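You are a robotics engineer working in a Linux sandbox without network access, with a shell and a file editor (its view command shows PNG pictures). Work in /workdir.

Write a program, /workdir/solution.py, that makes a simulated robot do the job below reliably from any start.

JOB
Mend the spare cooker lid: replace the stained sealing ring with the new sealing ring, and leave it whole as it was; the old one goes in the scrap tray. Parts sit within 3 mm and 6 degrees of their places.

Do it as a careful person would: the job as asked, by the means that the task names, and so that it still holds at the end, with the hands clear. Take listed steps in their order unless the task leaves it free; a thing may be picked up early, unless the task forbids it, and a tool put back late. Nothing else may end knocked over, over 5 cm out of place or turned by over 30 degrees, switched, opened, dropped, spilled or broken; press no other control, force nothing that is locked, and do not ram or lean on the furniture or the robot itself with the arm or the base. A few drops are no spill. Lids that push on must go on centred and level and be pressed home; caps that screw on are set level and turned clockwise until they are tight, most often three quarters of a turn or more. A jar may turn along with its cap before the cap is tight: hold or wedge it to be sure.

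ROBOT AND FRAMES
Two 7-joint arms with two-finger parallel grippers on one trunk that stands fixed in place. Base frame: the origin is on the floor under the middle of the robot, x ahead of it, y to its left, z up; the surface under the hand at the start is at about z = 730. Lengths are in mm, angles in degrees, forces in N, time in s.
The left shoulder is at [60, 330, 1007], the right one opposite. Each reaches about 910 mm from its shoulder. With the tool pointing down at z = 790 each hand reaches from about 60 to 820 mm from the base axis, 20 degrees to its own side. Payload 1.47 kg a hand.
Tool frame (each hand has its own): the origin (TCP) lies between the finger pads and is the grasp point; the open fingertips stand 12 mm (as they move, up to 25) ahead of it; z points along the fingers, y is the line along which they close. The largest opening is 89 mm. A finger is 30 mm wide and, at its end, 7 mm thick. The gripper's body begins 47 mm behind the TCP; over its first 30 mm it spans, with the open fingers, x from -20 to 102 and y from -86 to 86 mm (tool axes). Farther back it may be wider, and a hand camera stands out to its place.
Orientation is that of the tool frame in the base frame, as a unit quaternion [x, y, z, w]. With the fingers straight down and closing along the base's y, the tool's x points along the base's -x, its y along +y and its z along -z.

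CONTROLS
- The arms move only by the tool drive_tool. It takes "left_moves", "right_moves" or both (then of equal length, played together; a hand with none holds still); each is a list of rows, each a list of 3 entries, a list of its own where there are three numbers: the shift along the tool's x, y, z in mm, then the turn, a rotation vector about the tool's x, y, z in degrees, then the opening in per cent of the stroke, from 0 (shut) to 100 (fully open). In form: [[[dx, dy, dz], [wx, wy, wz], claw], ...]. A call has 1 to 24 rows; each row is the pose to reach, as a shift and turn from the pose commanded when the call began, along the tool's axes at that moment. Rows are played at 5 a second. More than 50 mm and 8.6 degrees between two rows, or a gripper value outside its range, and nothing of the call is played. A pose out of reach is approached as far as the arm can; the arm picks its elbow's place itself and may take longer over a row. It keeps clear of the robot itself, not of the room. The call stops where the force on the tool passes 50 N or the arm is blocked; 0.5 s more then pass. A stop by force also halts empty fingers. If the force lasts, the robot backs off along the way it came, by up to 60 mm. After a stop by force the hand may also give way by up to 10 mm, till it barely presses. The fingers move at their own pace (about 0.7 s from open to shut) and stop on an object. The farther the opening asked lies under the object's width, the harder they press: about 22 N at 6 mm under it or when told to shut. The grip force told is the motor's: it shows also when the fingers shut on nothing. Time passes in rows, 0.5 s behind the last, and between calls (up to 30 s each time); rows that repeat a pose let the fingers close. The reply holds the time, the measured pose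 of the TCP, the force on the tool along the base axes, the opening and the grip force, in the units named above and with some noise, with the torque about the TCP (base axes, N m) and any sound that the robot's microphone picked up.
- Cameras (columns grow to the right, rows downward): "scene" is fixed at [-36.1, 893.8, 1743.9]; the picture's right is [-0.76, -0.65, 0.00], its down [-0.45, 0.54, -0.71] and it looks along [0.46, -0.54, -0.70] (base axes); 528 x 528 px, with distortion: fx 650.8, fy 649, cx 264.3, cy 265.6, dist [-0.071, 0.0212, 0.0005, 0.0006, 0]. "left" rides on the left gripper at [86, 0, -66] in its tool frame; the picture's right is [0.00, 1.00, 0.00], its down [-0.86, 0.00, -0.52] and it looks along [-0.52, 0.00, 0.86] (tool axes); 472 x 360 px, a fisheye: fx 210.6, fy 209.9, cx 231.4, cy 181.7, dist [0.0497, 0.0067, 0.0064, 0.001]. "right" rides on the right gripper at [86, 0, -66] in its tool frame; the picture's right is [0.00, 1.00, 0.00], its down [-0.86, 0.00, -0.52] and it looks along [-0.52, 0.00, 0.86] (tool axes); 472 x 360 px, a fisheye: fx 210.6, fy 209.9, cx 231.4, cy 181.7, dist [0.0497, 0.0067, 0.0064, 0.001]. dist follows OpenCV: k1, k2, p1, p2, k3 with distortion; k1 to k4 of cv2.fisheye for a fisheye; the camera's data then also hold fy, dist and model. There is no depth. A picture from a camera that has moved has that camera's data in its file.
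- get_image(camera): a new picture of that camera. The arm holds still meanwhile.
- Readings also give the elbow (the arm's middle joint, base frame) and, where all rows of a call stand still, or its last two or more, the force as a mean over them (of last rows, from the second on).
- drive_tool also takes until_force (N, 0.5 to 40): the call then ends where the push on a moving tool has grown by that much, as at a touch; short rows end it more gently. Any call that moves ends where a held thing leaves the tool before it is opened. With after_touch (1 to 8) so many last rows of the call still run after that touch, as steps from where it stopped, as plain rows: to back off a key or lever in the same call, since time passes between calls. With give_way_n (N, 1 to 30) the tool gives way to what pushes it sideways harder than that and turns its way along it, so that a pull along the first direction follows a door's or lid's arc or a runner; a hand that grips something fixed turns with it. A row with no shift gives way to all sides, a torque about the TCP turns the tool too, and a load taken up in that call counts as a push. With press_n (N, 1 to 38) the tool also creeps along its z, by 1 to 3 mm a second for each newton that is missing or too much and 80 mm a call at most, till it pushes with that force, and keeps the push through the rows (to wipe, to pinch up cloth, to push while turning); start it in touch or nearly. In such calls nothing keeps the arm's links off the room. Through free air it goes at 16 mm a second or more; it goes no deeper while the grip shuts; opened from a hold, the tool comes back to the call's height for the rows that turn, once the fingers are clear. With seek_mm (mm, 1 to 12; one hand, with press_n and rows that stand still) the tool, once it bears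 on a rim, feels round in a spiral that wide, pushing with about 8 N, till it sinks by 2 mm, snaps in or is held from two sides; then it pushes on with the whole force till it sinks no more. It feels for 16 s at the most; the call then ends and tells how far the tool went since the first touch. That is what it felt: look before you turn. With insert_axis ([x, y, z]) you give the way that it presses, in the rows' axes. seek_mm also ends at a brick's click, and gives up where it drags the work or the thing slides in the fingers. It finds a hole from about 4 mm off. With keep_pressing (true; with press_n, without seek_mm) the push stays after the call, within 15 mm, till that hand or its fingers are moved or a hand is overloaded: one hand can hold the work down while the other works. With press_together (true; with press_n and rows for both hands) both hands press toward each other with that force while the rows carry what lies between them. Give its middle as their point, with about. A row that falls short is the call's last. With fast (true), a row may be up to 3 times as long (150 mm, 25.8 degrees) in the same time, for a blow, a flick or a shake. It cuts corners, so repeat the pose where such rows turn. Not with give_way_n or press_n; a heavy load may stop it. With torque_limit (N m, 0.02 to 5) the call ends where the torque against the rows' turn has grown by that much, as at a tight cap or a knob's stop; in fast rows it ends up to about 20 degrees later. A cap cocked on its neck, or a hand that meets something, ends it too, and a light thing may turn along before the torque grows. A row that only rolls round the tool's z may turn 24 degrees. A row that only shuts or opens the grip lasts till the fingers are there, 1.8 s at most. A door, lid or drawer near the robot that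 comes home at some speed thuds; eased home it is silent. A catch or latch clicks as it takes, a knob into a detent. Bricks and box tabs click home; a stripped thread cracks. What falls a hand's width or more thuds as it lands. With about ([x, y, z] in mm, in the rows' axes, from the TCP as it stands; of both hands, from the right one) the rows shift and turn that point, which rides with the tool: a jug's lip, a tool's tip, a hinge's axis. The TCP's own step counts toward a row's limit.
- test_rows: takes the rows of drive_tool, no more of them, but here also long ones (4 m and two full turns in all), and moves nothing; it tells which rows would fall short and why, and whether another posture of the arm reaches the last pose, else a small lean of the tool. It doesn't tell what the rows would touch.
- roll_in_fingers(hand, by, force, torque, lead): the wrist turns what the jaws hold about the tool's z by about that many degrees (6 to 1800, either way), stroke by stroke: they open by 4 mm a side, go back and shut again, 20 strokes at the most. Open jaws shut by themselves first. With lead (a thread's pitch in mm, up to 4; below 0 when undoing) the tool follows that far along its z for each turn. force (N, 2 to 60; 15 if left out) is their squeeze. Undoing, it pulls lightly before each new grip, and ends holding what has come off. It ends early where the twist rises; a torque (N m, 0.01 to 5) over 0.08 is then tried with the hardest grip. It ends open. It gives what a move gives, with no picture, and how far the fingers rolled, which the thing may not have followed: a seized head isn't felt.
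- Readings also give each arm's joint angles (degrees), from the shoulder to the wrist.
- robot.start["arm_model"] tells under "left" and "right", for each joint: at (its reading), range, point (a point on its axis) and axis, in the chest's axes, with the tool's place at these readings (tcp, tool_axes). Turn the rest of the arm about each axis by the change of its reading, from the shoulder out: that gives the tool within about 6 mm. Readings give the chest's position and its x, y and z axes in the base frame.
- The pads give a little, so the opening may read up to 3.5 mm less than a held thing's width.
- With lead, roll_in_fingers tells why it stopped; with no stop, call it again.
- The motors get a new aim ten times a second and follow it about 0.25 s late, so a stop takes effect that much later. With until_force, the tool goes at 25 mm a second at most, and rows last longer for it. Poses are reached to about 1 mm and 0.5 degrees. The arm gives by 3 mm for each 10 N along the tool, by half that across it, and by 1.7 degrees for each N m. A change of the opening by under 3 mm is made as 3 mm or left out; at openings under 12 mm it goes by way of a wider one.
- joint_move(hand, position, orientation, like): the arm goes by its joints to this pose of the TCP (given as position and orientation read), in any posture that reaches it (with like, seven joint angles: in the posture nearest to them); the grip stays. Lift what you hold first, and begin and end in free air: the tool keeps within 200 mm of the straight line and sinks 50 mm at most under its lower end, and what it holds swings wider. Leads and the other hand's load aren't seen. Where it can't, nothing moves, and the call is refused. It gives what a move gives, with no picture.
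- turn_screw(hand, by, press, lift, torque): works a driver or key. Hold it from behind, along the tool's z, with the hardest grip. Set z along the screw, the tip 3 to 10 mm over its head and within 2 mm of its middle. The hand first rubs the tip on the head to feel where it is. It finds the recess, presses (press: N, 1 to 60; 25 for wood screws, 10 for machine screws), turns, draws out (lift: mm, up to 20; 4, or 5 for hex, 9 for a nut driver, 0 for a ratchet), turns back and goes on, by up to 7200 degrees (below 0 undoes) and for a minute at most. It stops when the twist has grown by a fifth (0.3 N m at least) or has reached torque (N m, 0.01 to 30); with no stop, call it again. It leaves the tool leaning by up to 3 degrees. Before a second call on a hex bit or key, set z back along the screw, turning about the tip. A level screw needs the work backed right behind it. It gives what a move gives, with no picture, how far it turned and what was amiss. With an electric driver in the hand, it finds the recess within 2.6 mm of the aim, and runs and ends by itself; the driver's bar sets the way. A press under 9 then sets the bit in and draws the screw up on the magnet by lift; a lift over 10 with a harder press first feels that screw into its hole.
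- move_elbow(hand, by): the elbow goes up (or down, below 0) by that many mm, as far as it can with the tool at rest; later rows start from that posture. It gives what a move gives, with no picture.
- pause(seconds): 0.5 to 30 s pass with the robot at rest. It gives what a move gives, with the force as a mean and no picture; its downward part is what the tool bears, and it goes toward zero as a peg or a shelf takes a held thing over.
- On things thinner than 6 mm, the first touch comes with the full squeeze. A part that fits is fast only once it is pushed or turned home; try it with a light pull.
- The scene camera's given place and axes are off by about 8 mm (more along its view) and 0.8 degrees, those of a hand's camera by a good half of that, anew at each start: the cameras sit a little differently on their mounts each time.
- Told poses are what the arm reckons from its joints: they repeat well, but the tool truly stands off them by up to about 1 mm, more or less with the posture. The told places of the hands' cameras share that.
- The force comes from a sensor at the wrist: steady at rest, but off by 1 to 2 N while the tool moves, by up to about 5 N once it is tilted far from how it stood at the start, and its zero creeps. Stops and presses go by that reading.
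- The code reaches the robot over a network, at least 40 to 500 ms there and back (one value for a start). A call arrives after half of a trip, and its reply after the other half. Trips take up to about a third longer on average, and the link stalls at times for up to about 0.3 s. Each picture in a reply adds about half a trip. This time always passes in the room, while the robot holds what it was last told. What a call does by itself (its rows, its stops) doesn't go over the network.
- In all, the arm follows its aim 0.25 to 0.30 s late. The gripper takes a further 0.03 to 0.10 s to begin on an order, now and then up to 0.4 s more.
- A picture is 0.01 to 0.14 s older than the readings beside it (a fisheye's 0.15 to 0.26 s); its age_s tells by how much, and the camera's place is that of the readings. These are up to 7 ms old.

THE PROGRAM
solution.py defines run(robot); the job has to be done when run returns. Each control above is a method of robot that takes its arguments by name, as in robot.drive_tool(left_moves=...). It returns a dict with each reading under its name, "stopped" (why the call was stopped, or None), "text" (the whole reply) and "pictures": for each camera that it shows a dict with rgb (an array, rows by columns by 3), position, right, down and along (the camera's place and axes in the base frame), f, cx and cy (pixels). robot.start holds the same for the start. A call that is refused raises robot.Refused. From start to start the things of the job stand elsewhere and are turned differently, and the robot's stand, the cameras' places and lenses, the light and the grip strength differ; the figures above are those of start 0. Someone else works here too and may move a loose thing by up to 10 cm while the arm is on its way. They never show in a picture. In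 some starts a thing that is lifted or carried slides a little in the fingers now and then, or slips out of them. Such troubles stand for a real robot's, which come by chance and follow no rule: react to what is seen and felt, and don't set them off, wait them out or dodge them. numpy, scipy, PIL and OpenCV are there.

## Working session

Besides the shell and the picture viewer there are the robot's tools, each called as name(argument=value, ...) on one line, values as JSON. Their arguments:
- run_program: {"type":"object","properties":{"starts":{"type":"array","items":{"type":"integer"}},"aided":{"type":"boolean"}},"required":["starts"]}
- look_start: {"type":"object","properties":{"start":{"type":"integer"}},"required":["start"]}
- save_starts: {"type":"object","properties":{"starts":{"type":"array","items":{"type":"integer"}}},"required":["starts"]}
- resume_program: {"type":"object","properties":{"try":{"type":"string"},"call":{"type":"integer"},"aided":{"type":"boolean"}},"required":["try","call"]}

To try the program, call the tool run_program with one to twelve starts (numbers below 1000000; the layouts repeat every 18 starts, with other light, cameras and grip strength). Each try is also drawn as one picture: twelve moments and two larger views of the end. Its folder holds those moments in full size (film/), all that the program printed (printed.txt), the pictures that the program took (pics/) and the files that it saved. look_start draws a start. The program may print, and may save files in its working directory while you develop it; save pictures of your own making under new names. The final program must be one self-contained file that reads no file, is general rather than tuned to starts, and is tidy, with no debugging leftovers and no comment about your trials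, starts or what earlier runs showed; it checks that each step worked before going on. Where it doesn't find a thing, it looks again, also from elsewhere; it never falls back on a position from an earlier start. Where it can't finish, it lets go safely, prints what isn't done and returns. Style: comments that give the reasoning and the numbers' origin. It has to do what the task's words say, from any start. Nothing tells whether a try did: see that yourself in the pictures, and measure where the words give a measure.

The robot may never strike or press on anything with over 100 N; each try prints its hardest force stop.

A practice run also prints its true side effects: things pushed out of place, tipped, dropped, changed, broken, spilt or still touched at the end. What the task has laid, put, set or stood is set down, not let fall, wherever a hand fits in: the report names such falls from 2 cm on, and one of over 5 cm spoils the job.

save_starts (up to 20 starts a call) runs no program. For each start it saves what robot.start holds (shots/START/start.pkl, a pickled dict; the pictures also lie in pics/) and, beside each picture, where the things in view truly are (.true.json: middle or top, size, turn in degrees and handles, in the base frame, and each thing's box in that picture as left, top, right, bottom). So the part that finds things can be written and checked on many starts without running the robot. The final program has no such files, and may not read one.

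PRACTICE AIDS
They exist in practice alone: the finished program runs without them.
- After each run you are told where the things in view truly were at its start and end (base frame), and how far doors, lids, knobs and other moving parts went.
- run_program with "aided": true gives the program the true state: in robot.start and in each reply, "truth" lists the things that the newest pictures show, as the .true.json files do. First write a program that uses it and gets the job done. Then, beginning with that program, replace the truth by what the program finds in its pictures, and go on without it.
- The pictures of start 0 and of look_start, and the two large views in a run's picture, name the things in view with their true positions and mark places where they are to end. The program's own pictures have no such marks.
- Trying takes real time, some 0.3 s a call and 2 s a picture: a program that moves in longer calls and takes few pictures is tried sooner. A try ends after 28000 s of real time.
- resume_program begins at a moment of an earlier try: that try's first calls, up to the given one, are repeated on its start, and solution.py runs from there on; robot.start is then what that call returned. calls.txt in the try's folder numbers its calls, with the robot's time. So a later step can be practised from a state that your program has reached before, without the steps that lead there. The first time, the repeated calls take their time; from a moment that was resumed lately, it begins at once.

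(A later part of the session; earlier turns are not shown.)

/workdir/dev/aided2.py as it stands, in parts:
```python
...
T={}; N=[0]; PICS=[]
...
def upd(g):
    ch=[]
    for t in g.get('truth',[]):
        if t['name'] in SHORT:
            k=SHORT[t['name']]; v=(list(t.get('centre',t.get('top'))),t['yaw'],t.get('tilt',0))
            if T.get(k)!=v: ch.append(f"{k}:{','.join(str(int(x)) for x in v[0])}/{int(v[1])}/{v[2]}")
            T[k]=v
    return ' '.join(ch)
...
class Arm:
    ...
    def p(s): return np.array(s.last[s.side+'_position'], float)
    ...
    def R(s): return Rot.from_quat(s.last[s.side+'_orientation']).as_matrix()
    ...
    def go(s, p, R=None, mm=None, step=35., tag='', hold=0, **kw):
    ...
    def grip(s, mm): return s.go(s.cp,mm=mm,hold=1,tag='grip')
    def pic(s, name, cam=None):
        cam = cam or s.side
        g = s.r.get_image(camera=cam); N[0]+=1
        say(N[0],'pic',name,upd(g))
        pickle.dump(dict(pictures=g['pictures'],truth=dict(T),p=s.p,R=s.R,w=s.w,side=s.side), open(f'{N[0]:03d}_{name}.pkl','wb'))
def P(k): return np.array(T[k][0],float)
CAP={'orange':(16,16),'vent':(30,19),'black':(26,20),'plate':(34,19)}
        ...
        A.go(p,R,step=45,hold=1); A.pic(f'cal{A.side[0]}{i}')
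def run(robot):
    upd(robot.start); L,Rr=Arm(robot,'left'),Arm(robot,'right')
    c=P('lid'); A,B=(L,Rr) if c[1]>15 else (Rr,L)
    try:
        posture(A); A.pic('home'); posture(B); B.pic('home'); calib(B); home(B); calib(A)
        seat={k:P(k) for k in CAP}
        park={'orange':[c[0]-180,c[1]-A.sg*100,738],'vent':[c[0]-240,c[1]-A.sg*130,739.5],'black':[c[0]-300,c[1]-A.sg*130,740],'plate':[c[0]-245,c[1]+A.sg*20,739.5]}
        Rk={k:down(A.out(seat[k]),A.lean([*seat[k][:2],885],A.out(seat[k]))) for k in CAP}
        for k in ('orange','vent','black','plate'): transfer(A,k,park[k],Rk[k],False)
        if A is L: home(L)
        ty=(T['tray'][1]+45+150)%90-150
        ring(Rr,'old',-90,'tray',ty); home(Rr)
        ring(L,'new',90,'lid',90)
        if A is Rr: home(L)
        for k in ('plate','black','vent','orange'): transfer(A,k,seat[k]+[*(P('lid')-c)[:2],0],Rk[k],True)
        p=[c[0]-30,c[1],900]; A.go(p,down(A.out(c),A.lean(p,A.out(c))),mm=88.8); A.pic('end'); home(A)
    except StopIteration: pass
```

run_program(starts=[1,2,5,6,7,8,9,10,14,15,17,19], aided=true)

```text
start 1: the program ran to its end; ended at 301 s after 226 calls; force stops 0; side effects: none; picture: runs/010_start1/film.png
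truly, at the start (base frame, mm): new sealing ring middle [689.0, 219.0, 738.0], turned -68.0 degrees; liner plate middle [700.0, -60.0, 814.0], turned -90.0 degrees; liner retaining cap middle [700.0, -60.0, 833.0], turned -90.0 degrees; vent shield middle [700.0, -4.0, 817.0], turned -90.0 degrees; float valve cap middle [740.0, -100.0, 815.0], turned -90.0 degrees; stained sealing ring middle [700.0, -60.0, 796.0], turned -90.0 degrees; scrap top [640.0, -350.0, 734.0], turned -98.0 degrees; spare cooker lid middle [700.0, -60.0, 787.0], turned -90.0 degrees; scrap tray middle [640.0, -350.0, 740.0], turned -98.0 degrees
truly, at the end (base frame, mm): new sealing ring middle [702.0, -59.0, 796.0], turned -68.0 degrees; liner plate middle [702.0, -59.0, 814.0], turned -90.0 degrees; liner retaining cap middle [701.0, -59.0, 833.0], turned -90.0 degrees; vent shield middle [701.0, -3.0, 817.0], turned -90.0 degrees; float valve cap middle [741.0, -99.0, 815.0], turned -92.0 degrees; stained sealing ring middle [640.0, -351.0, 742.0], turned -143.0 degrees; scrap top [640.0, -350.0, 734.0], turned -98.0 degrees; scrap tray middle [640.0, -350.0, 740.0], turned -98.0 degrees; spare cooker lid middle [701.0, -59.0, 787.0], turned -90.0 degrees
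NOFIT orange

start 2: the program ran to its end; ended at 300 s after 230 calls; force stops 0; side effects: none; picture: runs/010_start2/film.png
truly, at the start (base frame, mm): new sealing ring middle [631.0, 294.0, 738.0], turned 117.0 degrees; liner plate middle [650.0, -60.0, 814.0], turned -90.0 degrees; liner retaining cap middle [650.0, -60.0, 833.0], turned -90.0 degrees; vent shield middle [650.0, -4.0, 817.0], turned -90.0 degrees; float valve cap middle [690.0, -100.0, 815.0], turned -90.0 degrees; stained sealing ring middle [650.0, -60.0, 796.0], turned -90.0 degrees; scrap top [587.0, -329.0, 734.0], turned -89.0 degrees; scrap tray middle [587.0, -329.0, 740.0], turned -89.0 degrees; spare cooker lid middle [650.0, -60.0, 787.0], turned -90.0 degrees
truly, at the end (base frame, mm): new sealing ring middle [652.0, -60.0, 796.0], turned 117.0 degrees; liner plate middle [651.0, -59.0, 814.0], turned -91.0 degrees; liner retaining cap middle [651.0, -59.0, 833.0], turned -90.0 degrees; vent shield middle [651.0, -3.0, 817.0], turned -90.0 degrees; float valve cap middle [691.0, -99.0, 815.0], turned -91.0 degrees; stained sealing ring middle [588.0, -329.0, 742.0], turned -134.0 degrees; scrap top [587.0, -329.0, 734.0], turned -89.0 degrees; scrap tray middle [587.0, -329.0, 740.0], turned -89.0 degrees; spare cooker lid middle [651.0, -59.0, 787.0], turned -90.0 degrees
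NOFIT orange

start 5: the program ran to its end; ended at 294 s after 208 calls; force stops 0; side effects: none; picture: runs/010_start5/film.png
truly, at the start (base frame, mm): new sealing ring middle [567.0, 293.0, 738.0], turned 20.0 degrees; liner plate middle [550.0, -10.0, 814.0], turned -90.0 degrees; liner retaining cap middle [550.0, -10.0, 833.0], turned -90.0 degrees; vent shield middle [550.0, 46.0, 817.0], turned -90.0 degrees; float valve cap middle [590.0, -50.0, 815.0], turned -90.0 degrees; stained sealing ring middle [550.0, -10.0, 796.0], turned -90.0 degrees; scrap top [633.0, -318.0, 734.0], turned -92.0 degrees; spare cooker lid middle [550.0, -10.0, 787.0], turned -90.0 degrees; scrap tray middle [633.0, -318.0, 740.0], turned -92.0 degrees
truly, at the end (base frame, mm): new sealing ring middle [552.0, -9.0, 796.0], turned 20.0 degrees; liner plate middle [552.0, -9.0, 814.0], turned -90.0 degrees; liner retaining cap middle [551.0, -10.0, 833.0], turned -89.0 degrees; vent shield middle [551.0, 46.0, 817.0], turned -89.0 degrees; float valve cap middle [591.0, -50.0, 815.0], turned -89.0 degrees; stained sealing ring middle [634.0, -318.0, 742.0], turned -137.0 degrees; scrap top [633.0, -318.0, 734.0], turned -92.0 degrees; scrap tray middle [633.0, -318.0, 740.0], turned -92.0 degrees; spare cooker lid middle [551.0, -10.0, 787.0], turned -90.0 degrees

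start 6: the program ran to its end; ended at 281 s after 230 calls; force stops 0; side effects: none; picture: runs/010_start6/film.png
truly, at the start (base frame, mm): new sealing ring middle [569.0, 266.0, 738.0], turned -51.0 degrees; liner plate middle [600.0, -60.0, 814.0], turned -90.0 degrees; liner retaining cap middle [600.0, -60.0, 833.0], turned -90.0 degrees; vent shield middle [600.0, -4.0, 817.0], turned -90.0 degrees; float valve cap middle [640.0, -100.0, 815.0], turned -90.0 degrees; stained sealing ring middle [600.0, -60.0, 796.0], turned -90.0 degrees; scrap top [648.0, -337.0, 734.0], turned -83.0 degrees; scrap tray middle [648.0, -337.0, 740.0], turned -83.0 degrees; spare cooker lid middle [600.0, -60.0, 787.0], turned -90.0 degrees
truly, at the end (base frame, mm): new sealing ring middle [599.0, -61.0, 796.0], turned -51.0 degrees; liner plate middle [600.0, -60.0, 814.0], turned -91.0 degrees; liner retaining cap middle [600.0, -60.0, 833.0], turned -91.0 degrees; vent shield middle [600.0, -4.0, 817.0], turned -91.0 degrees; float valve cap middle [641.0, -100.0, 815.0], turned -90.0 degrees; stained sealing ring middle [649.0, -337.0, 742.0], turned -126.0 degrees; scrap top [648.0, -337.0, 734.0], turned -83.0 degrees; spare cooker lid middle [600.0, -60.0, 787.0], turned -90.0 degrees; scrap tray middle [648.0, -337.0, 740.0], turned -83.0 degrees
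TROUBLE old over call 102 off=[-1.0, 0.0, 4.2] dyaw=1 tilt=2 w=13.2
NOFIT orange

start 7: the program ran to its end; ended at 284 s after 210 calls; force stops 0; side effects: none; picture: runs/010_start7/film.png
truly, at the start (base frame, mm): new sealing ring middle [655.0, 289.0, 738.0], turned -82.0 degrees; liner plate middle [650.0, -10.0, 814.0], turned -90.0 degrees; liner retaining cap middle [650.0, -10.0, 833.0], turned -90.0 degrees; vent shield middle [650.0, 46.0, 817.0], turned -90.0 degrees; float valve cap middle [690.0, -50.0, 815.0], turned -90.0 degrees; stained sealing ring middle [650.0, -10.0, 796.0], turned -90.0 degrees; scrap top [610.0, -276.0, 734.0], turned -86.0 degrees; spare cooker lid middle [650.0, -10.0, 787.0], turned -90.0 degrees
truly, at the end (base frame, mm): new sealing ring middle [650.0, -9.0, 796.0], turned -81.0 degrees; liner plate middle [650.0, -9.0, 814.0], turned -90.0 degrees; liner retaining cap middle [650.0, -10.0, 833.0], turned -90.0 degrees; vent shield middle [649.0, 46.0, 817.0], turned -90.0 degrees; float valve cap middle [691.0, -49.0, 815.0], turned -89.0 degrees; stained sealing ring middle [611.0, -275.0, 742.0], turned -130.0 degrees; scrap top [610.0, -276.0, 734.0], turned -86.0 degrees; scrap tray middle [610.0, -276.0, 740.0], turned -86.0 degrees; spare cooker lid middle [650.0, -10.0, 787.0], turned -89.0 degrees
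TROUBLE plate over call 86 off=[-0.1, -0.1, 4.1] dyaw=0 tilt=0 w=31.3
TROUBLE plate over call 140 off=[-0.6, -0.0, 6.3] dyaw=-0 tilt=0 w=31.3
TROUBLE vent over call 176 off=[-1.5, -0.3, 1.9] dyaw=0 tilt=0 w=29.2

start 8: the program ran to its end; ended at 258 s after 210 calls; force stops 0; side effects: none; picture: runs/010_start8/film.png
truly, at the start (base frame, mm): new sealing ring middle [555.0, 283.0, 738.0], turned -5.0 degrees; liner plate middle [600.0, -60.0, 814.0], turned -90.0 degrees; liner retaining cap middle [600.0, -60.0, 833.0], turned -90.0 degrees; vent shield middle [600.0, -4.0, 817.0], turned -90.0 degrees; float valve cap middle [640.0, -100.0, 815.0], turned -90.0 degrees; stained sealing ring middle [600.0, -60.0, 796.0], turned -90.0 degrees; scrap top [582.0, -371.0, 734.0], turned -67.0 degrees; spare cooker lid middle [600.0, -60.0, 787.0], turned -90.0 degrees
truly, at the end (base frame, mm): new sealing ring middle [601.0, -60.0, 796.0], turned -5.0 degrees; liner plate middle [601.0, -61.0, 814.0], turned -90.0 degrees; liner retaining cap middle [601.0, -60.0, 833.0], turned -90.0 degrees; vent shield middle [600.0, -4.0, 817.0], turned -90.0 degrees; float valve cap middle [642.0, -99.0, 817.0], turned -91.0 degrees; stained sealing ring middle [581.0, -371.0, 742.0], turned -111.0 degrees; scrap top [582.0, -371.0, 734.0], turned -67.0 degrees; scrap tray middle [582.0, -371.0, 740.0], turned -67.0 degrees; spare cooker lid middle [601.0, -60.0, 787.0], turned -89.0 degrees; vent weight middle [398.0, 635.0, 750.0], turned -90.0 degrees
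NOSNAP orange

start 9: the program ran to its end; ended at 355 s after 228 calls; force stops 0; side effects: none; picture: runs/010_start9/film.png
truly, at the start (base frame, mm): new sealing ring middle [452.0, 265.0, 738.0], turned -103.0 degrees; liner plate middle [550.0, -10.0, 814.0], turned -90.0 degrees; liner retaining cap middle [550.0, -10.0, 833.0], turned -90.0 degrees; vent shield middle [550.0, 46.0, 817.0], turned -90.0 degrees; float valve cap middle [590.0, -50.0, 815.0], turned -90.0 degrees; stained sealing ring middle [550.0, -10.0, 796.0], turned -90.0 degrees; scrap top [488.0, -319.0, 734.0], turned -84.0 degrees; spare cooker lid middle [550.0, -10.0, 787.0], turned -90.0 degrees; scrap tray middle [488.0, -319.0, 740.0], turned -84.0 degrees
truly, at the end (base frame, mm): new sealing ring middle [551.0, -10.0, 796.0], turned -103.0 degrees; liner plate middle [551.0, -9.0, 814.0], turned -89.0 degrees; liner retaining cap middle [550.0, -9.0, 833.0], turned -89.0 degrees; vent shield middle [550.0, 47.0, 817.0], turned -89.0 degrees; float valve cap middle [591.0, -48.0, 815.0], turned -89.0 degrees; stained sealing ring middle [489.0, -319.0, 742.0], turned -129.0 degrees; scrap top [488.0, -319.0, 734.0], turned -84.0 degrees; scrap tray middle [488.0, -319.0, 740.0], turned -84.0 degrees; spare cooker lid middle [550.0, -9.0, 787.0], turned -89.0 degrees
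MOVED plate [306. -30. 740.] [273. -91. 739.] 133
NOSNAP orange

start 10: the program ran to its end; ended at 304 s after 216 calls; force stops 0; side effects: none; picture: runs/010_start10/film.png
truly, at the start (base frame, mm): new sealing ring middle [477.0, 329.0, 738.0], turned -66.0 degrees; liner plate middle [600.0, 40.0, 814.0], turned -90.0 degrees; liner retaining cap middle [600.0, 40.0, 833.0], turned -90.0 degrees; vent shield middle [600.0, 96.0, 817.0], turned -90.0 degrees; float valve cap middle [640.0, 0.0, 815.0], turned -90.0 degrees; stained sealing ring middle [600.0, 40.0, 796.0], turned -90.0 degrees; scrap top [550.0, -255.0, 734.0], turned -89.0 degrees; spare cooker lid middle [600.0, 40.0, 787.0], turned -90.0 degrees; scrap tray middle [550.0, -255.0, 740.0], turned -89.0 degrees
truly, at the end (base frame, mm): new sealing ring middle [602.0, 40.0, 796.0], turned -66.0 degrees; liner plate middle [602.0, 39.0, 814.0], turned -90.0 degrees; liner retaining cap middle [601.0, 39.0, 833.0], turned -90.0 degrees; vent shield middle [601.0, 95.0, 817.0], turned -86.0 degrees; float valve cap middle [640.0, -1.0, 815.0], turned -88.0 degrees; stained sealing ring middle [551.0, -255.0, 742.0], turned -135.0 degrees; scrap top [550.0, -255.0, 734.0], turned -89.0 degrees; scrap tray middle [550.0, -255.0, 740.0], turned -89.0 degrees; spare cooker lid middle [601.0, 39.0, 787.0], turned -91.0 degrees
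TROUBLE black over call 158 off=[0.1, 0.2, -3.2] dyaw=-0 tilt=0 w=25.5
TROUBLE vent over call 176 off=[0.2, 0.1, -0.0] dyaw=4 tilt=0 w=29.7
NOSNAP orange

start 14: the program ran to its end; ended at 303 s after 242 calls; force stops 3, the hardest at 59 N; side effects: none; picture: runs/010_start14/film.png
truly, at the start (base frame, mm): new sealing ring middle [437.0, 282.0, 738.0], turned 59.0 degrees; liner plate middle [550.0, -10.0, 814.0], turned -90.0 degrees; liner retaining cap middle [550.0, -10.0, 833.0], turned -90.0 degrees; vent shield middle [550.0, 46.0, 817.0], turned -90.0 degrees; float valve cap middle [590.0, -50.0, 815.0], turned -90.0 degrees; stained sealing ring middle [550.0, -10.0, 796.0], turned -90.0 degrees; scrap top [449.0, -278.0, 734.0], turned -90.0 degrees; spare cooker lid middle [550.0, -10.0, 787.0], turned -90.0 degrees; scrap tray middle [449.0, -278.0, 740.0], turned -90.0 degrees
truly, at the end (base frame, mm): new sealing ring middle [551.0, -10.0, 796.0], turned 59.0 degrees; liner plate middle [550.0, -9.0, 814.0], turned -89.0 degrees; liner retaining cap middle [607.0, -34.0, 817.0], turned 176.0 degrees; vent shield middle [550.0, 46.0, 817.0], turned -88.0 degrees; float valve cap middle [590.0, -50.0, 817.0], turned -100.0 degrees; stained sealing ring middle [449.0, -278.0, 742.0], turned -135.0 degrees; scrap top [449.0, -278.0, 734.0], turned -90.0 degrees; scrap tray middle [449.0, -278.0, 740.0], turned -90.0 degrees; spare cooker lid middle [550.0, -10.0, 787.0], turned -90.0 degrees
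MOVED black [251. 120. 740.] [273. 203. 740.] 151
TROUBLE black over call 162 off=[-1.7, -6.5, 0.5] dyaw=0 tilt=7 w=25.2
TROUBLE black hover call 164 off=[3.1, 3.2, -1.2] dyaw=1 tilt=13 w=25.2
NOFIT black
NOSNAP black
NOFIT orange
NOSNAP orange

start 15: the program ran to its end; ended at 265 s after 216 calls; force stops 0; side effects: none; picture: runs/010_start15/film.png
truly, at the start (base frame, mm): new sealing ring middle [614.0, 411.0, 738.0], turned 104.0 degrees; liner plate middle [700.0, 90.0, 814.0], turned -90.0 degrees; liner retaining cap middle [700.0, 90.0, 833.0], turned -90.0 degrees; vent shield middle [700.0, 146.0, 817.0], turned -90.0 degrees; float valve cap middle [740.0, 50.0, 815.0], turned -90.0 degrees; stained sealing ring middle [700.0, 90.0, 796.0], turned -90.0 degrees; scrap top [712.0, -200.0, 734.0], turned -80.0 degrees; spare cooker lid middle [700.0, 90.0, 787.0], turned -90.0 degrees; scrap tray middle [712.0, -200.0, 740.0], turned -80.0 degrees
truly, at the end (base frame, mm): new sealing ring middle [700.0, 89.0, 796.0], turned 104.0 degrees; liner plate middle [701.0, 89.0, 814.0], turned -90.0 degrees; liner retaining cap middle [701.0, 89.0, 833.0], turned -90.0 degrees; vent shield middle [700.0, 145.0, 818.0], turned -91.0 degrees; float valve cap middle [741.0, 50.0, 815.0], turned -90.0 degrees; stained sealing ring middle [713.0, -200.0, 742.0], turned -125.0 degrees; scrap top [712.0, -200.0, 734.0], turned -80.0 degrees; spare cooker lid middle [701.0, 89.0, 787.0], turned -89.0 degrees; scrap tray middle [712.0, -200.0, 740.0], turned -80.0 degrees
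TROUBLE vent over call 180 off=[-0.3, -0.9, -2.7] dyaw=-0 tilt=1 w=29.1
NOSNAP vent

start 17: the program ran to its end; ended at 223 s after 168 calls; force stops 0; side effects: none; picture: runs/010_start17/film.png
truly, at the start (base frame, mm): new sealing ring middle [592.0, 391.0, 738.0], turned 179.0 degrees; liner plate middle [650.0, 90.0, 814.0], turned -90.0 degrees; liner retaining cap middle [650.0, 90.0, 833.0], turned -90.0 degrees; vent shield middle [650.0, 146.0, 817.0], turned -90.0 degrees; float valve cap middle [690.0, 50.0, 815.0], turned -90.0 degrees; stained sealing ring middle [650.0, 90.0, 796.0], turned -90.0 degrees; scrap top [692.0, -221.0, 734.0], turned -103.0 degrees; scrap tray middle [692.0, -221.0, 740.0], turned -103.0 degrees; spare cooker lid middle [650.0, 90.0, 787.0], turned -90.0 degrees
truly, at the end (base frame, mm): new sealing ring middle [651.0, 91.0, 796.0], turned 179.0 degrees; liner plate middle [650.0, 89.0, 814.0], turned -90.0 degrees; liner retaining cap middle [395.0, -10.0, 740.0], turned -98.0 degrees; vent shield middle [413.0, -39.0, 739.0], turned -90.0 degrees; float valve cap middle [470.0, -9.0, 738.0], turned -91.0 degrees; stained sealing ring middle [692.0, -220.0, 742.0], turned -148.0 degrees; scrap top [692.0, -221.0, 734.0], turned -103.0 degrees; spare cooker lid middle [650.0, 90.0, 787.0], turned -90.0 degrees; leaflet middle [954.0, 13.0, 863.0], turned -88.0 degrees; scrap tray middle [692.0, -221.0, 740.0], turned -103.0 degrees
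TROUBLE black over call 69 off=[-0.3, -0.2, -0.4] dyaw=-5 tilt=0 w=25.6
MOVED black [350. -39. 740.] [396.  -6. 740.] 151
TROUBLE black up call 160 off=[0.4, -0.8, 35.0] dyaw=0 tilt=0 w=0.0
TROUBLE black over call 162 off=[-199.0, 189.1, 73.8] dyaw=-0 tilt=0 w=0.0
LOST black ([395.0, -10.0, 740.0], -98.0, 0)

start 19: the program ran to its end; ended at 121 s after 92 calls; force stops 0; side effects: none; picture: runs/010_start19/film.png
truly, at the start (base frame, mm): new sealing ring middle [689.0, 219.0, 738.0], turned -68.0 degrees; liner plate middle [700.0, -60.0, 814.0], turned -90.0 degrees; liner retaining cap middle [700.0, -60.0, 833.0], turned -90.0 degrees; vent shield middle [700.0, -4.0, 817.0], turned -90.0 degrees; float valve cap middle [740.0, -100.0, 815.0], turned -90.0 degrees; stained sealing ring middle [700.0, -60.0, 796.0], turned -90.0 degrees; scrap top [640.0, -350.0, 734.0], turned -98.0 degrees; spare cooker lid middle [700.0, -60.0, 787.0], turned -90.0 degrees; scrap tray middle [640.0, -350.0, 740.0], turned -98.0 degrees
truly, at the end (base frame, mm): new sealing ring middle [689.0, 219.0, 738.0], turned -68.0 degrees; liner plate middle [511.0, -77.0, 776.0], turned -89.0 degrees; liner retaining cap middle [400.0, 70.0, 740.0], turned -90.0 degrees; vent shield middle [460.0, 70.0, 739.0], turned -90.0 degrees; float valve cap middle [520.0, 40.0, 738.0], turned -91.0 degrees; stained sealing ring middle [700.0, -60.0, 796.0], turned -90.0 degrees; scrap top [640.0, -350.0, 734.0], turned -98.0 degrees; spare cooker lid middle [700.0, -60.0, 787.0], turned -90.0 degrees; scrap tray middle [640.0, -350.0, 740.0], turned -98.0 degrees
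TROUBLE plate over call 86 off=[-21.1, -2.7, 82.6] dyaw=1 tilt=23 w=0.0
LOST plate ([511.0, -77.0, 776.0], -89.0, 23)
```

```bash
cd /workdir; grep -c 'out of reach' runs/010*/log.txt | tr '\n' ' '; grep -l 'hardest press' runs/010*/log.txt; grep -E 'stopped' runs/010*/log.txt | grep -v TOUCH | cut -c1-290
```

```text
runs/010_start1/log.txt:0 runs/010_start10/log.txt:0 runs/010_start14/log.txt:0 runs/010_start15/log.txt:0 runs/010_start17/log.txt:0 runs/010_start19/log.txt:0 runs/010_start2/log.txt:0 runs/010_start5/log.txt:0 runs/010_start6/log.txt:0 runs/010_start7/log.txt:0 runs/010_start8/log.txt:0 runs/010_start9/log.txt:0 runs/010_start14/log.txt:161 [206.5] r  p=[327.7, 158.3, 888.8] r=[6.7, -6.7, -135.6] f=[0.5, 0.0, 1.4] j7=34 ey=-213 w=25.2 stopped in row 6 (left hand): the force on the tool passed its limit at 59 N (the readings are from after the stop) (hand on the other arm) ['stops so far: 1, the ha
runs/010_start14/log.txt:163 [208.2] r  p=[362.1, 133.7, 891.0] r=[12.8, -10.9, -124.3] f=[0.0, -0.4, -0.6] j7=24 ey=-226 w=25.2 stopped in row 5 (left hand): the force on the tool passed its limit at 56 N (the readings are from after the stop) (hand on the other arm) ['stops so far: 2, th
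runs/010_start14/log.txt:166 [211.2] r  p=[398.3, 114.8, 890.4] r=[16.8, -14.9, -114.0] f=[-0.6, 2.7, 2.0] j7=16 ey=-233 w=25.2 stopped in row 5 (left hand): the force on the tool passed its limit at 53 N (the readings are from after the stop) (hand on the other arm) ['stops so far: 3, the
runs/010_start17/log.txt:159 [211.2] l  p=[395.4, -5.7, 809.2] r=[0.2, -0.2, 158.0] f=[-0.2, 0.5, 0.1] j7=22 ey=238 w=0.0 stopped in row 3 (left hand): the held thing left the tool  black:395,-10,740/-98/0
runs/010_start19/log.txt:85 [113.0] r  p=[528.3, -73.2, 882.3] r=[3.2, 0.6, -157.0] f=[-0.1, -0.2, 0.2] j7=8 ey=-276 w=0.0 stopped in row 7 (right hand): the held thing left the tool  plate:514,-77,776/-89/24
```

```bash
cd /workdir; cat > dev/lg.sh <<'EOF'
#!/bin/bash
awk -v a=$2 -v b=$3 '$1>=a && $1<=b' runs/$1/log.txt | sed -E 's/stopped in row ([0-9]+) \([a-z]+ hand\)/row\1/; s/, /,/g; s/j7=[-0-9]* ey=[-0-9]* //; s/ r=\[[^]]*\]//; s/\[[0-9.]*\] //' | cut -c1-${4:-200}; echo
EOF
chmod +x dev/lg.sh; for s in 8 9; do n=$(grep 'orange_hover' runs/010_start$s/log.txt | cut -d' ' -f1); dev/lg.sh 010_start$s $((n-1)) $((n+8)); done;  n=$(grep 'orange_hover' runs/010_start2/log.txt | cut -d' ' -f1); dev/lg.sh 010_start2 $((n-1)) $((n+19)) | grep -E 'tap|press'; dev/lg.sh 010_start17 155 159;  dev/lg.sh 010_start9 129 133; dev/lg.sh 010_start14 147 151; grep -h 'snap' runs/010*/log.txt | grep -c tap;  grep -h 'tap' runs/010*/log.txt | wc -l
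```

```text
199 r  p=[639.1,-99.7,850.8] f=[0.1,0.1,-0.2] w=15.1   orange:640,-100,834/-91/0
200 pic orange_hover 
201 r tap p=[640.4,-99.5,833.2] f=[-0.1,0.1,0.1] w=15.7 row11: TOUCH  orange:641,-99,817/-91/0
202 r press p=[640.7,-99.6,832.2] f=[-6.3,-2.6,15.8] w=15.7   black:601,-60,834/-90/0 orange:642,-99,816/-91/0
203 pic orange_down 
204 r grip p=[640.4,-99.5,833.1] f=[-0.2,0.0,-0.1] w=28.4  ['heard: snap'] black:601,-60,833/-90/0 orange:642,-99,817/-91/0
205 r  p=[639.9,-99.9,874.2] f=[0.4,0.0,-0.2] w=28.4   
206 pic orange_done 
207 r  p=[569.9,-60.6,892.3] f=[-0.1,0.5,-0.2] w=88.7   
208 pic end 

203 r  p=[589.1,-49.1,850.4] f=[0.2,0.2,0.1] w=15.3   orange:590,-48,833/-89/0
204 pic orange_hover orange:590,-48,834/-89/0
205 r tap p=[589.5,-48.9,841.3] f=[-0.1,-0.4,0.7] w=15.6 row7: TOUCH  orange:590,-47,824/-89/0
206 r  p=[588.9,-48.7,852.6] f=[0.0,0.2,0.1] w=15.6   orange:590,-47,835/-89/0
207 r tap p=[589.4,-48.8,841.5] f=[0.1,-0.1,0.5] w=15.6 row8: TOUCH  orange:590,-48,824/-89/0
208 r  p=[587.4,-49.9,853.3] f=[-0.1,0.3,0.4] w=15.6   orange:588,-48,836/-89/0
209 r tap p=[587.8,-49.5,841.1] f=[0.2,-0.3,0.5] w=15.6 row9: TOUCH  orange:589,-48,824/-89/0
210 r  p=[587.6,-49.1,852.8] f=[0.0,0.1,0.1] w=15.6   orange:588,-48,836/-89/0
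211 r tap p=[588.4,-48.9,841.1] f=[0.2,-0.4,0.6] w=15.6 row9: TOUCH  orange:589,-48,824/-89/0
212 r  p=[587.9,-50.3,852.6] f=[0.0,0.2,0.0] w=15.6   orange:589,-49,836/-89/0

205 r tap p=[690.2,-99.1,840.2] f=[-0.3,0.0,0.5] w=15.6 row7: TOUCH  orange:691,-99,823/-91/0
207 r tap p=[690.8,-98.7,840.9] f=[-0.4,0.1,0.6] w=15.6 row9: TOUCH  orange:692,-98,824/-91/0
209 r tap p=[689.1,-99.9,839.8] f=[0.2,0.2,0.1] w=15.6 row9: TOUCH  black:651,-59,833/-91/0 vent:651,-3,817/-91/0 orange:690,-99,823/-91/0
211 r tap p=[689.6,-98.7,840.5] f=[0.1,0.0,0.4] w=15.6 row9: TOUCH  orange:690,-98,824/-91/0
213 r tap p=[689.7,-100.1,840.0] f=[-0.4,0.3,0.4] w=15.6 row8: TOUCH  orange:691,-99,823/-91/0
215 r tap p=[690.8,-98.2,841.8] f=[-0.6,-0.1,0.7] w=15.6 row9: TOUCH  orange:692,-98,825/-91/0
217 r tap p=[688.8,-98.7,840.4] f=[0.1,-0.3,0.4] w=15.6 row9: TOUCH  orange:690,-98,824/-91/0
219 r tap p=[690.5,-99.5,841.0] f=[-0.4,0.4,0.5] w=15.6 row9: TOUCH  orange:691,-99,824/-91/0
221 r tap p=[689.1,-100.5,840.2] f=[0.0,0.1,0.2] w=15.6 row9: TOUCH  plate:650,-59,814/-91/0 black:650,-59,833/-91/0 orange:690,-100,823/-91/0 lid:650,-59,787/-90/0
222 r press p=[690.3,-99.8,832.3] f=[-5.4,-1.8,15.7] w=15.6  ['heard: snap'] new:652,-60,796/117/0 plate:651,-59,814/-91/0 black:651,-59,834/-90/0 vent:651,-3,817/-90/0 orange:691,-99,815/-91/0 lid:65
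155 pic black_pre 
156 l  p=[395.8,-5.9,773.1] f=[0.2,0.5,0.7] w=40.0 row5: TOUCH  vent:412,-40,739/-90/0
157 l grip p=[396.0,-6.0,774.2] f=[0.4,0.7,3.2] w=0.0   black:395,-11,740/-98/0 vent:413,-39,739/-90/0
158 pic black_grip 
159 l  p=[395.4,-5.7,809.2] f=[-0.2,0.5,0.1] w=0.0 row3: the held thing left the tool  black:395,-10,740/-98/0

129 l  p=[456.5,-10.0,919.6] f=[0.1,0.0,-0.4] w=22.4   
130 l  p=[399.0,260.2,979.7] f=[0.1,-0.2,-0.4] w=88.7   
131 r  p=[307.4,-29.9,886.1] f=[-0.1,0.2,0.1] w=48.3   
132 r  p=[305.4,-29.4,791.8] f=[-0.1,0.1,0.1] w=48.3   plate:276,-85,740/-85/0
133 pic plate_pre plate:273,-91,739/-85/0

147 r  p=[548.8,-9.6,884.9] f=[0.5,0.1,-0.3] w=46.4   
148 pic plate_done 
149 r  p=[250.8,118.8,885.8] f=[0.6,0.1,0.0] w=40.4   
150 r  p=[250.1,119.6,788.8] f=[0.1,-0.1,0.2] w=40.4   black:269,189,740/-89/0
151 pic black_pre black:273,203,740/-90/0

0
115
```

```bash
cd /workdir; grep -E 'orange_hover|black_hover|vent_hover|plate_hover' runs/010_start5/log.txt | cut -c1-60; n=$(grep 'orange_hover' runs/010_start5/log.txt | cut -d' ' -f1); dev/lg.sh 010_start5 $((n-1)) $((n+3)); python3 - <<'EOF'
s=open('dev/aided2.py').read()
s=s[:s.index('def run(robot)')]
s+='''
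def run(robot):
    upd(robot.start); A=Arm(robot,'right'); A.claw=0; A.pic('x')
    A.go(A.cp,hold=1)
    p0=A.cp.copy(); R=A.cR.copy(); d=A.R.T@(P('orange')-A.p)
    p0[:2]+=(P('lid')+[40,-40,0]-P('orange'))[:2]
    out=[]
    for dx,dy in [(x,0) for x in np.arange(-2,2.1,.5)]+[(0,y) for y in np.arange(-2,2.1,.5)]:
        A.go(p0+[dx,dy,-6],R,hold=1); A.go(p0+[dx,dy,-22],R,until_force=2,step=2)
        out.append(np.round(A.p-p0,1).tolist()); A.go([*A.cp[:2],p0[2]-6],R)
    print(out)
    for mode in ('give','plain','seek'):
      for dx,dy in ((1.5,0),(-1.5,0),(0,1.5),(2.5,0),(0,-2.5)):
        A.go(p0+[dx,dy,-6],R,hold=1); A.go(p0+[dx,dy,-22],R,until_force=2,step=2); a=A.p-p0; t=A.last['clock']
        kw=dict(give=dict(press_n=7,give_way_n=1),plain=dict(press_n=7),seek=dict(press_n=7,seek_mm=4))[mode]
        l=A.go(A.cp,hold=9,tag=mode,**kw)
        print(mode,np.round(a,1).tolist(),np.round(A.p-p0,1).tolist(),l['right_wrist_force'],round(l['clock']-t,1),T['orange'],T['lid'][0])
        A.go([*A.cp[:2],p0[2]-4])
'''
open('solution.py','w').write(s)
EOF
```

```text
143 pic plate_hover plate:549,-10,852/-90/0
160 pic black_hover 
178 pic vent_hover 
198 pic orange_hover 
197 r  p=[589.5,-49.8,849.8] f=[-0.3,-0.9,0.1] w=15.1   orange:591,-50,834/-90/0
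198 pic orange_hover 
199 r tap p=[590.0,-49.6,832.8] f=[-0.5,-1.0,0.4] w=15.6 row11: TOUCH  orange:591,-50,817/-90/0
200 r press p=[590.4,-49.9,831.6] f=[-7.3,-5.2,15.8] w=15.6  ['heard: snap'] black:551,-10,834/-90/0 vent:552,46,817/-89/0 orange:591,-50,815/-89/0
201 pic orange_down vent:551,46,817/-89/0
```

resume_program(try="010_start5", call=197, aided=true)

```text
start 5: the program ran to its end; ended at 462 s after 116 calls; force stops 0; side effects: cl cap is still touched; picture: runs/011_start5/film.png
truly, at the start (base frame, mm): new sealing ring middle [567.0, 293.0, 738.0], turned 20.0 degrees; liner plate middle [550.0, -10.0, 814.0], turned -90.0 degrees; liner retaining cap middle [550.0, -10.0, 833.0], turned -90.0 degrees; vent shield middle [550.0, 46.0, 817.0], turned -90.0 degrees; float valve cap middle [590.0, -50.0, 815.0], turned -90.0 degrees; stained sealing ring middle [550.0, -10.0, 796.0], turned -90.0 degrees; scrap top [633.0, -318.0, 734.0], turned -92.0 degrees; spare cooker lid middle [550.0, -10.0, 787.0], turned -90.0 degrees; scrap tray middle [633.0, -318.0, 740.0], turned -92.0 degrees
truly, at the end (base frame, mm): new sealing ring middle [551.0, -9.0, 796.0], turned 19.0 degrees; liner plate middle [550.0, -10.0, 814.0], turned -91.0 degrees; liner retaining cap middle [550.0, -10.0, 833.0], turned -90.0 degrees; vent shield middle [551.0, 46.0, 817.0], turned -90.0 degrees; float valve cap middle [591.0, -51.0, 829.0], turned -88.0 degrees; stained sealing ring middle [634.0, -318.0, 742.0], turned -137.0 degrees; scrap top [633.0, -318.0, 734.0], turned -92.0 degrees; spare cooker lid middle [550.0, -10.0, 787.0], turned -91.0 degrees; leaflet middle [826.0, 28.0, 863.0], turned -92.0 degrees; scrap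 tray middle [633.0, -318.0, 740.0], turned -92.0 degrees
[[-1.7, 0.0, -8.5], [-0.6, 0.4, -9.6], [-0.1, -0.4, -11.4], [-1.2, 0.0, -9.2], [0.2, 0.0, -17.0], [1.0, 0.2, -10.2], [0.8, 0.4, -10.4], [1.2, -0.5, -10.1], [1.8, 0.0, -9.4], [0.3, -1.8, -9.8], [0.2, -0.9, -17.2], [0.3, -0.9, -17.0], [-0.1, -0.3, -10.4], [-0.1, -0.1, -10.3], [0.2, 0.0, -10.0], [-0.2, 0.7, -9.3], [0.5, 2.4, -7.8], [-0.2, 1.5, -8.7]]
give [1.6, 0.2, -8.9] [0.2, -0.2, -17.2] [-2.8, -2.2, 5.9] 2.8 ([591.0, -51.0, 817.0], -89.0, 0) [551.0, -11.0, 787.0]
give [-0.9, -0.7, -10.8] [-0.9, -0.6, -17.4] [0.7, -0.6, 6.1] 2.8 ([590.0, -51.0, 817.0], -89.0, 0) [551.0, -11.0, 787.0]
give [-0.4, -0.1, -8.9] [-0.9, -1.2, -10.5] [-0.8, -1.8, 6.1] 2.8 ([589.0, -51.0, 823.0], -89.0, 1) [550.0, -11.0, 787.0]
give [1.6, -0.5, -8.6] [0.2, -1.1, -17.3] [-4.0, -2.0, 8.2] 2.8 ([591.0, -51.0, 816.0], -89.0, 1) [551.0, -11.0, 787.0]
give [-0.5, -1.9, -17.0] [-0.2, -1.5, -17.2] [-0.4, -0.3, 6.5] 2.8 ([590.0, -52.0, 816.0], -89.0, 0) [550.0, -11.0, 787.0]
plain [0.4, -1.0, -9.9] [0.7, -0.5, -10.4] [-4.2, -3.1, 7.1] 2.8 ([591.0, -51.0, 823.0], -89.0, 1) [551.0, -11.0, 787.0]
plain [-1.5, -0.1, -9.1] [-0.6, -0.6, -17.4] [0.1, -2.4, 7.6] 2.8 ([590.0, -51.0, 816.0], -89.0, 0) [551.0, -11.0, 787.0]
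plain [-0.5, 0.7, -8.9] [-0.3, 0.3, -9.5] [-3.4, -3.4, 6.3] 2.8 ([590.0, -50.0, 824.0], -89.0, 1) [550.0, -10.0, 787.0]
plain [2.1, 0.6, -8.6] [1.9, 0.7, -9.5] [-4.7, -2.7, 6.7] 2.8 ([592.0, -49.0, 824.0], -88.0, 0) [551.0, -10.0, 787.0]
plain [0.6, -1.5, -9.4] [0.4, -0.8, -17.2] [-0.4, 2.1, 2.8] 2.8 ([591.0, -51.0, 817.0], -89.0, 0) [551.0, -10.0, 787.0]
seek [1.3, -0.8, -9.2] [-0.0, -1.2, -17.3] [-0.6, -0.6, 0.9] 4.6 ([591.0, -51.0, 817.0], -89.0, 0) [551.0, -11.0, 787.0]
seek [-0.5, 0.0, -10.0] [-0.8, 0.1, -17.1] [0.2, -1.3, 1.4] 4.1 ([590.0, -50.0, 817.0], -88.0, 0) [551.0, -10.0, 787.0]
seek [-0.0, 1.7, -9.0] [0.3, 1.0, -17.0] [-0.1, -0.7, 2.3] 5.5 ([591.0, -49.0, 817.0], -88.0, 0) [551.0, -9.0, 787.0]
seek [2.3, 0.2, -8.9] [1.1, 0.9, -17.1] [-1.0, -0.5, 1.1] 4.6 ([591.0, -49.0, 817.0], -88.0, 0) [551.0, -9.0, 787.0]
seek [-0.4, -2.0, -8.0] [-0.1, -1.1, -17.1] [-0.8, -0.4, 1.7] 4.2 ([590.0, -51.0, 817.0], -88.0, 0) [550.0, -10.0, 787.0]
```

```bash
cd /workdir; R=$(ls -dt runs/*|head -1); cat $R/printed.txt | sed 's/, /,/g'; grep -E ' (seek|give) ' $R/log.txt | grep -oE "r=\[[^]]*\]|\['.*'\]" | tr '\n' ' ' | cut -c1-1500
```

```text
[[-1.7,0.0,-8.5],[-0.6,0.4,-9.6],[-0.1,-0.4,-11.4],[-1.2,0.0,-9.2],[0.2,0.0,-17.0],[1.0,0.2,-10.2],[0.8,0.4,-10.4],[1.2,-0.5,-10.1],[1.8,0.0,-9.4],[0.3,-1.8,-9.8],[0.2,-0.9,-17.2],[0.3,-0.9,-17.0],[-0.1,-0.3,-10.4],[-0.1,-0.1,-10.3],[0.2,0.0,-10.0],[-0.2,0.7,-9.3],[0.5,2.4,-7.8],[-0.2,1.5,-8.7]]
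give [1.6,0.2,-8.9] [0.2,-0.2,-17.2] [-2.8,-2.2,5.9] 2.8 ([591.0,-51.0,817.0],-89.0,0) [551.0,-11.0,787.0]
give [-0.9,-0.7,-10.8] [-0.9,-0.6,-17.4] [0.7,-0.6,6.1] 2.8 ([590.0,-51.0,817.0],-89.0,0) [551.0,-11.0,787.0]
give [-0.4,-0.1,-8.9] [-0.9,-1.2,-10.5] [-0.8,-1.8,6.1] 2.8 ([589.0,-51.0,823.0],-89.0,1) [550.0,-11.0,787.0]
give [1.6,-0.5,-8.6] [0.2,-1.1,-17.3] [-4.0,-2.0,8.2] 2.8 ([591.0,-51.0,816.0],-89.0,1) [551.0,-11.0,787.0]
give [-0.5,-1.9,-17.0] [-0.2,-1.5,-17.2] [-0.4,-0.3,6.5] 2.8 ([590.0,-52.0,816.0],-89.0,0) [550.0,-11.0,787.0]
plain [0.4,-1.0,-9.9] [0.7,-0.5,-10.4] [-4.2,-3.1,7.1] 2.8 ([591.0,-51.0,823.0],-89.0,1) [551.0,-11.0,787.0]
plain [-1.5,-0.1,-9.1] [-0.6,-0.6,-17.4] [0.1,-2.4,7.6] 2.8 ([590.0,-51.0,816.0],-89.0,0) [551.0,-11.0,787.0]
plain [-0.5,0.7,-8.9] [-0.3,0.3,-9.5] [-3.4,-3.4,6.3] 2.8 ([590.0,-50.0,824.0],-89.0,1) [550.0,-10.0,787.0]
plain [2.1,0.6,-8.6] [1.9,0.7,-9.5] [-4.7,-2.7,6.7] 2.8 ([592.0,-49.0,824.0],-88.0,0) [551.0,-10.0,787.0]
plain [0.6,-1.5,-9.4] [0.4,-0.8,-17.2] [-0.4,2.1,2.8] 2.8 ([591.0,-51.0,817.0],-89.0,0) [551.0,-10.0,787.0]
seek [1.3,-0.8,-9.2] [-0.0,-1.2,-17.3] [-0.6,-0.6,0.9] 4.6 ([591.0,-51.0,817.0],-89.0,0) [551.0,-11.0,787.0]
seek [-0.5,0.0,-10.0] [-0.8,0.1,-17.1] [0.2,-1.3,1.4] 4.1 ([590.0,-50.0,817.0],-88.0,0) [551.0,-10.0,787.0]
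seek [-0.0,1.7,-9.0] [0.3,1.0,-17.0] [-0.1,-0.7,2.3] 5.5 ([591.0,-49.0,817.0],-88.0,0) [551.0,-9.0,787.0]
seek [2.3,0.2,-8.9] [1.1,0.9,-17.1] [-1.0,-0.5,1.1] 4.6 ([591.0,-49.0,817.0],-88.0,0) [551.0,-9.0,787.0]
seek [-0.4,-2.0,-8.0] [-0.1,-1.1,-17.1] [-0.8,-0.4,1.7] 4.2 ([590.0,-51.0,817.0],-88.0,0) [550.0,-10.0,787.0]
r=[-0.3, -0.0, -152.1] r=[-0.0, 0.2, -152.0] r=[-1.1, 0.3, -152.1] r=[-1.1, -0.3, -152.1] r=[-0.0, -0.2, -152.1] r=[-0.0, -0.2, -152.6] ['the right tool went since the first touch: [-1.8, -0.8, -8.2]'] r=[0.3, 0.2, -152.1] ['the right tool went since the first touch: [-0.2, 0.1, -7.1]'] r=[0.6, 0.2, -152.1] ['the right tool went since the first touch: [-0.3, -0.4, -7.9]'] r=[-0.0, 0.3, -152.1] ['the right tool went since the first touch: [-1.5, 0.4, -7.9]'] r=[0.3, 0.3, -152.1] ['the right tool went since the first touch: [-1.0, 0.0, -7.7]'] 
```

```bash
cd /workdir; python3 - <<'EOF'
s=open('dev/aided2.py').read()
s=s[:s.index('def run(robot)')]
s+='''
def run(robot):
    upd(robot.start); A=Arm(robot,'right'); A.pic('x')
    R=A.cR.copy()
    for k,top in (('orange',823),('vent',826),('black',843)):
        o=P(k)
        A.go([o[0],o[1],885],R,mm=0,hold=2)
        for kw in (dict(press_n=5,give_way_n=1),dict(press_n=20,give_way_n=1),dict(press_n=20),dict(press_n=20,insert_axis=[-.25,0,1]),dict(press_n=20,insert_axis=[-.45,0,1])):
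            A.go([o[0],o[1],top+32],R,hold=1); A.go([o[0],o[1],top+20],R,until_force=2,step=2); z=A.p[2]
            l=A.go(A.cp,hold=7,**kw)
            print(k,list(kw.values()),'touch',z,A.p.tolist(),l['right_wrist_force'],l.get('heard'),T[k],T['lid'])
        A.go([o[0],o[1],885],R)
'''
open('solution.py','w').write(s)
EOF
```

```text
(no output)
```

resume_program(try="010_start8", call=205, aided=true)

```text
start 8: the program ran to its end; ended at 327 s after 52 calls; force stops 0; side effects: cl knob is still touched; picture: runs/012_start8/film.png
truly, at the start (base frame, mm): new sealing ring middle [555.0, 283.0, 738.0], turned -5.0 degrees; liner plate middle [600.0, -60.0, 814.0], turned -90.0 degrees; liner retaining cap middle [600.0, -60.0, 833.0], turned -90.0 degrees; vent shield middle [600.0, -4.0, 817.0], turned -90.0 degrees; float valve cap middle [640.0, -100.0, 815.0], turned -90.0 degrees; stained sealing ring middle [600.0, -60.0, 796.0], turned -90.0 degrees; scrap top [582.0, -371.0, 734.0], turned -67.0 degrees; spare cooker lid middle [600.0, -60.0, 787.0], turned -90.0 degrees
truly, at the end (base frame, mm): new sealing ring middle [601.0, -59.0, 796.0], turned -5.0 degrees; liner plate middle [601.0, -60.0, 814.0], turned -90.0 degrees; liner retaining cap middle [600.0, -59.0, 833.0], turned -91.0 degrees; vent shield middle [600.0, -3.0, 817.0], turned -91.0 degrees; float valve cap middle [641.0, -99.0, 817.0], turned -91.0 degrees; stained sealing ring middle [581.0, -371.0, 742.0], turned -111.0 degrees; scrap top [582.0, -371.0, 734.0], turned -67.0 degrees; spare cooker lid middle [600.0, -59.0, 787.0], turned -90.0 degrees; leaflet middle [881.0, -38.0, 863.0], turned -88.0 degrees; scrap tray middle [582.0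, -371.0, 740.0], turned -67.0 degrees; vent weight middle [398.0, 635.0, 750.0], turned -90.0 degrees
orange [5, 1] touch 849.2 [642.6, -98.8, 849.2] [-1.4, -0.3, 6.0] None ([642.0, -99.0, 817.0], -91.0, 0) ([601.0, -60.0, 787.0], -89.0, 0)
orange [20, 1] touch 849.2 [641.3, -99.5, 849.1] [-0.8, -0.4, 19.1] None ([642.0, -99.0, 817.0], -91.0, 0) ([601.0, -60.0, 787.0], -89.0, 0)
orange [20] touch 849.2 [642.3, -99.3, 849.0] [-8.1, -3.7, 19.2] None ([642.0, -99.0, 817.0], -90.0, 0) ([601.0, -60.0, 787.0], -89.0, 0)
orange [20, [-0.25, 0, 1]] touch 849.1 [642.1, -99.2, 849.0] [-3.7, -1.7, 21.9] None ([642.0, -99.0, 817.0], -91.0, 0) ([601.0, -60.0, 787.0], -89.0, 0)
orange [20, [-0.45, 0, 1]] touch 849.1 [641.6, -99.5, 849.2] [2.9, 0.3, 20.0] None ([642.0, -99.0, 817.0], -91.0, 0) ([601.0, -60.0, 787.0], -89.0, 0)
vent [5, 1] touch 851.4 [595.2, -5.0, 851.3] [-1.5, -1.3, 5.3] None ([599.0, -4.0, 817.0], -90.0, 0) ([600.0, -60.0, 787.0], -89.0, 0)
vent [20, 1] touch 851.1 [599.1, -4.2, 850.8] [-1.9, -1.5, 20.8] None ([600.0, -4.0, 817.0], -91.0, 0) ([600.0, -60.0, 787.0], -89.0, 0)
vent [20] touch 851.0 [600.9, -3.2, 850.9] [-5.1, -3.6, 19.0] None ([601.0, -3.0, 817.0], -91.0, 0) ([601.0, -59.0, 787.0], -90.0, 0)
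vent [20, [-0.25, 0, 1]] touch 851.2 [600.4, -3.4, 851.1] [-2.0, -2.5, 21.6] None ([601.0, -3.0, 817.0], -91.0, 0) ([601.0, -59.0, 787.0], -90.0, 0)
vent [20, [-0.45, 0, 1]] touch 851.0 [599.8, -4.1, 851.1] [3.3, 0.0, 20.8] None ([601.0, -3.0, 817.0], -91.0, 0) ([601.0, -59.0, 787.0], -90.0, 0)
black [5, 1] touch 868.2 [596.7, -60.6, 868.0] [-1.1, -0.8, 5.5] None ([600.0, -60.0, 833.0], -91.0, 0) ([600.0, -60.0, 787.0], -89.0, 0)
black [20, 1] touch 868.1 [599.8, -61.1, 867.8] [-1.6, -1.3, 20.5] None ([600.0, -60.0, 833.0], -90.0, 0) ([600.0, -60.0, 787.0], -89.0, 0)
black [20] touch 868.0 [600.9, -60.2, 867.8] [-7.5, -4.2, 19.2] None ([601.0, -59.0, 833.0], -91.0, 0) ([601.0, -59.0, 787.0], -89.0, 0)
black [20, [-0.25, 0, 1]] touch 868.0 [600.1, -60.8, 867.8] [-0.5, -1.5, 20.9] None ([601.0, -59.0, 833.0], -91.0, 0) ([601.0, -59.0, 787.0], -89.0, 0)
black [20, [-0.45, 0, 1]] touch 867.9 [599.1, -61.3, 867.9] [2.6, -0.3, 21.2] None ([601.0, -59.0, 833.0], -91.0, 0) ([601.0, -59.0, 787.0], -89.0, 0)
```

```bash
cd /workdir; python3 - <<'EOF'
s=open('dev/aided2.py').read()
s=s[:s.index('def run(robot)')]
s+='''
def run(robot):
    upd(robot.start); A=Arm(robot,'right'); A.pic('x')
    R=A.cR.copy()
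    for k,z0 in (('orange',807),('vent',807),('black',823)):
        o=P(k); dia=CAP[k][0]
        A.go([o[0],o[1],885],R,mm=dia+12,hold=2)
        A.go([o[0],o[1],z0+31],R,hold=1); A.grip(0)
        F=[]
        for i in range(12):
            l=A.go(A.cp+[0,0,.4],hold=2); F.append(l['right_wrist_force'][2])
            if l.get('heard'): F.append(l['heard']); break
        print(k,F,T[k])
        A.go(A.cp+[0,0,4]); A.go(A.cp-[0,0,10],until_force=2,step=2); print('touch',A.p.tolist(),T[k])
        for f in (6,8,10,12,14,16,20,24):
            l=A.go(A.cp,hold=3,press_n=f,insert_axis=[-.33,0,1]); print(f,A.p.tolist(),l['right_wrist_force'],l.get('heard'),T[k][0])
            if l.get('heard'): break
        A.grip(dia+12); A.go([o[0],o[1],885],R); print(T[k],T['lid'])
'''
open('solution.py','w').write(s)
EOF
```

```text
(no output)
```

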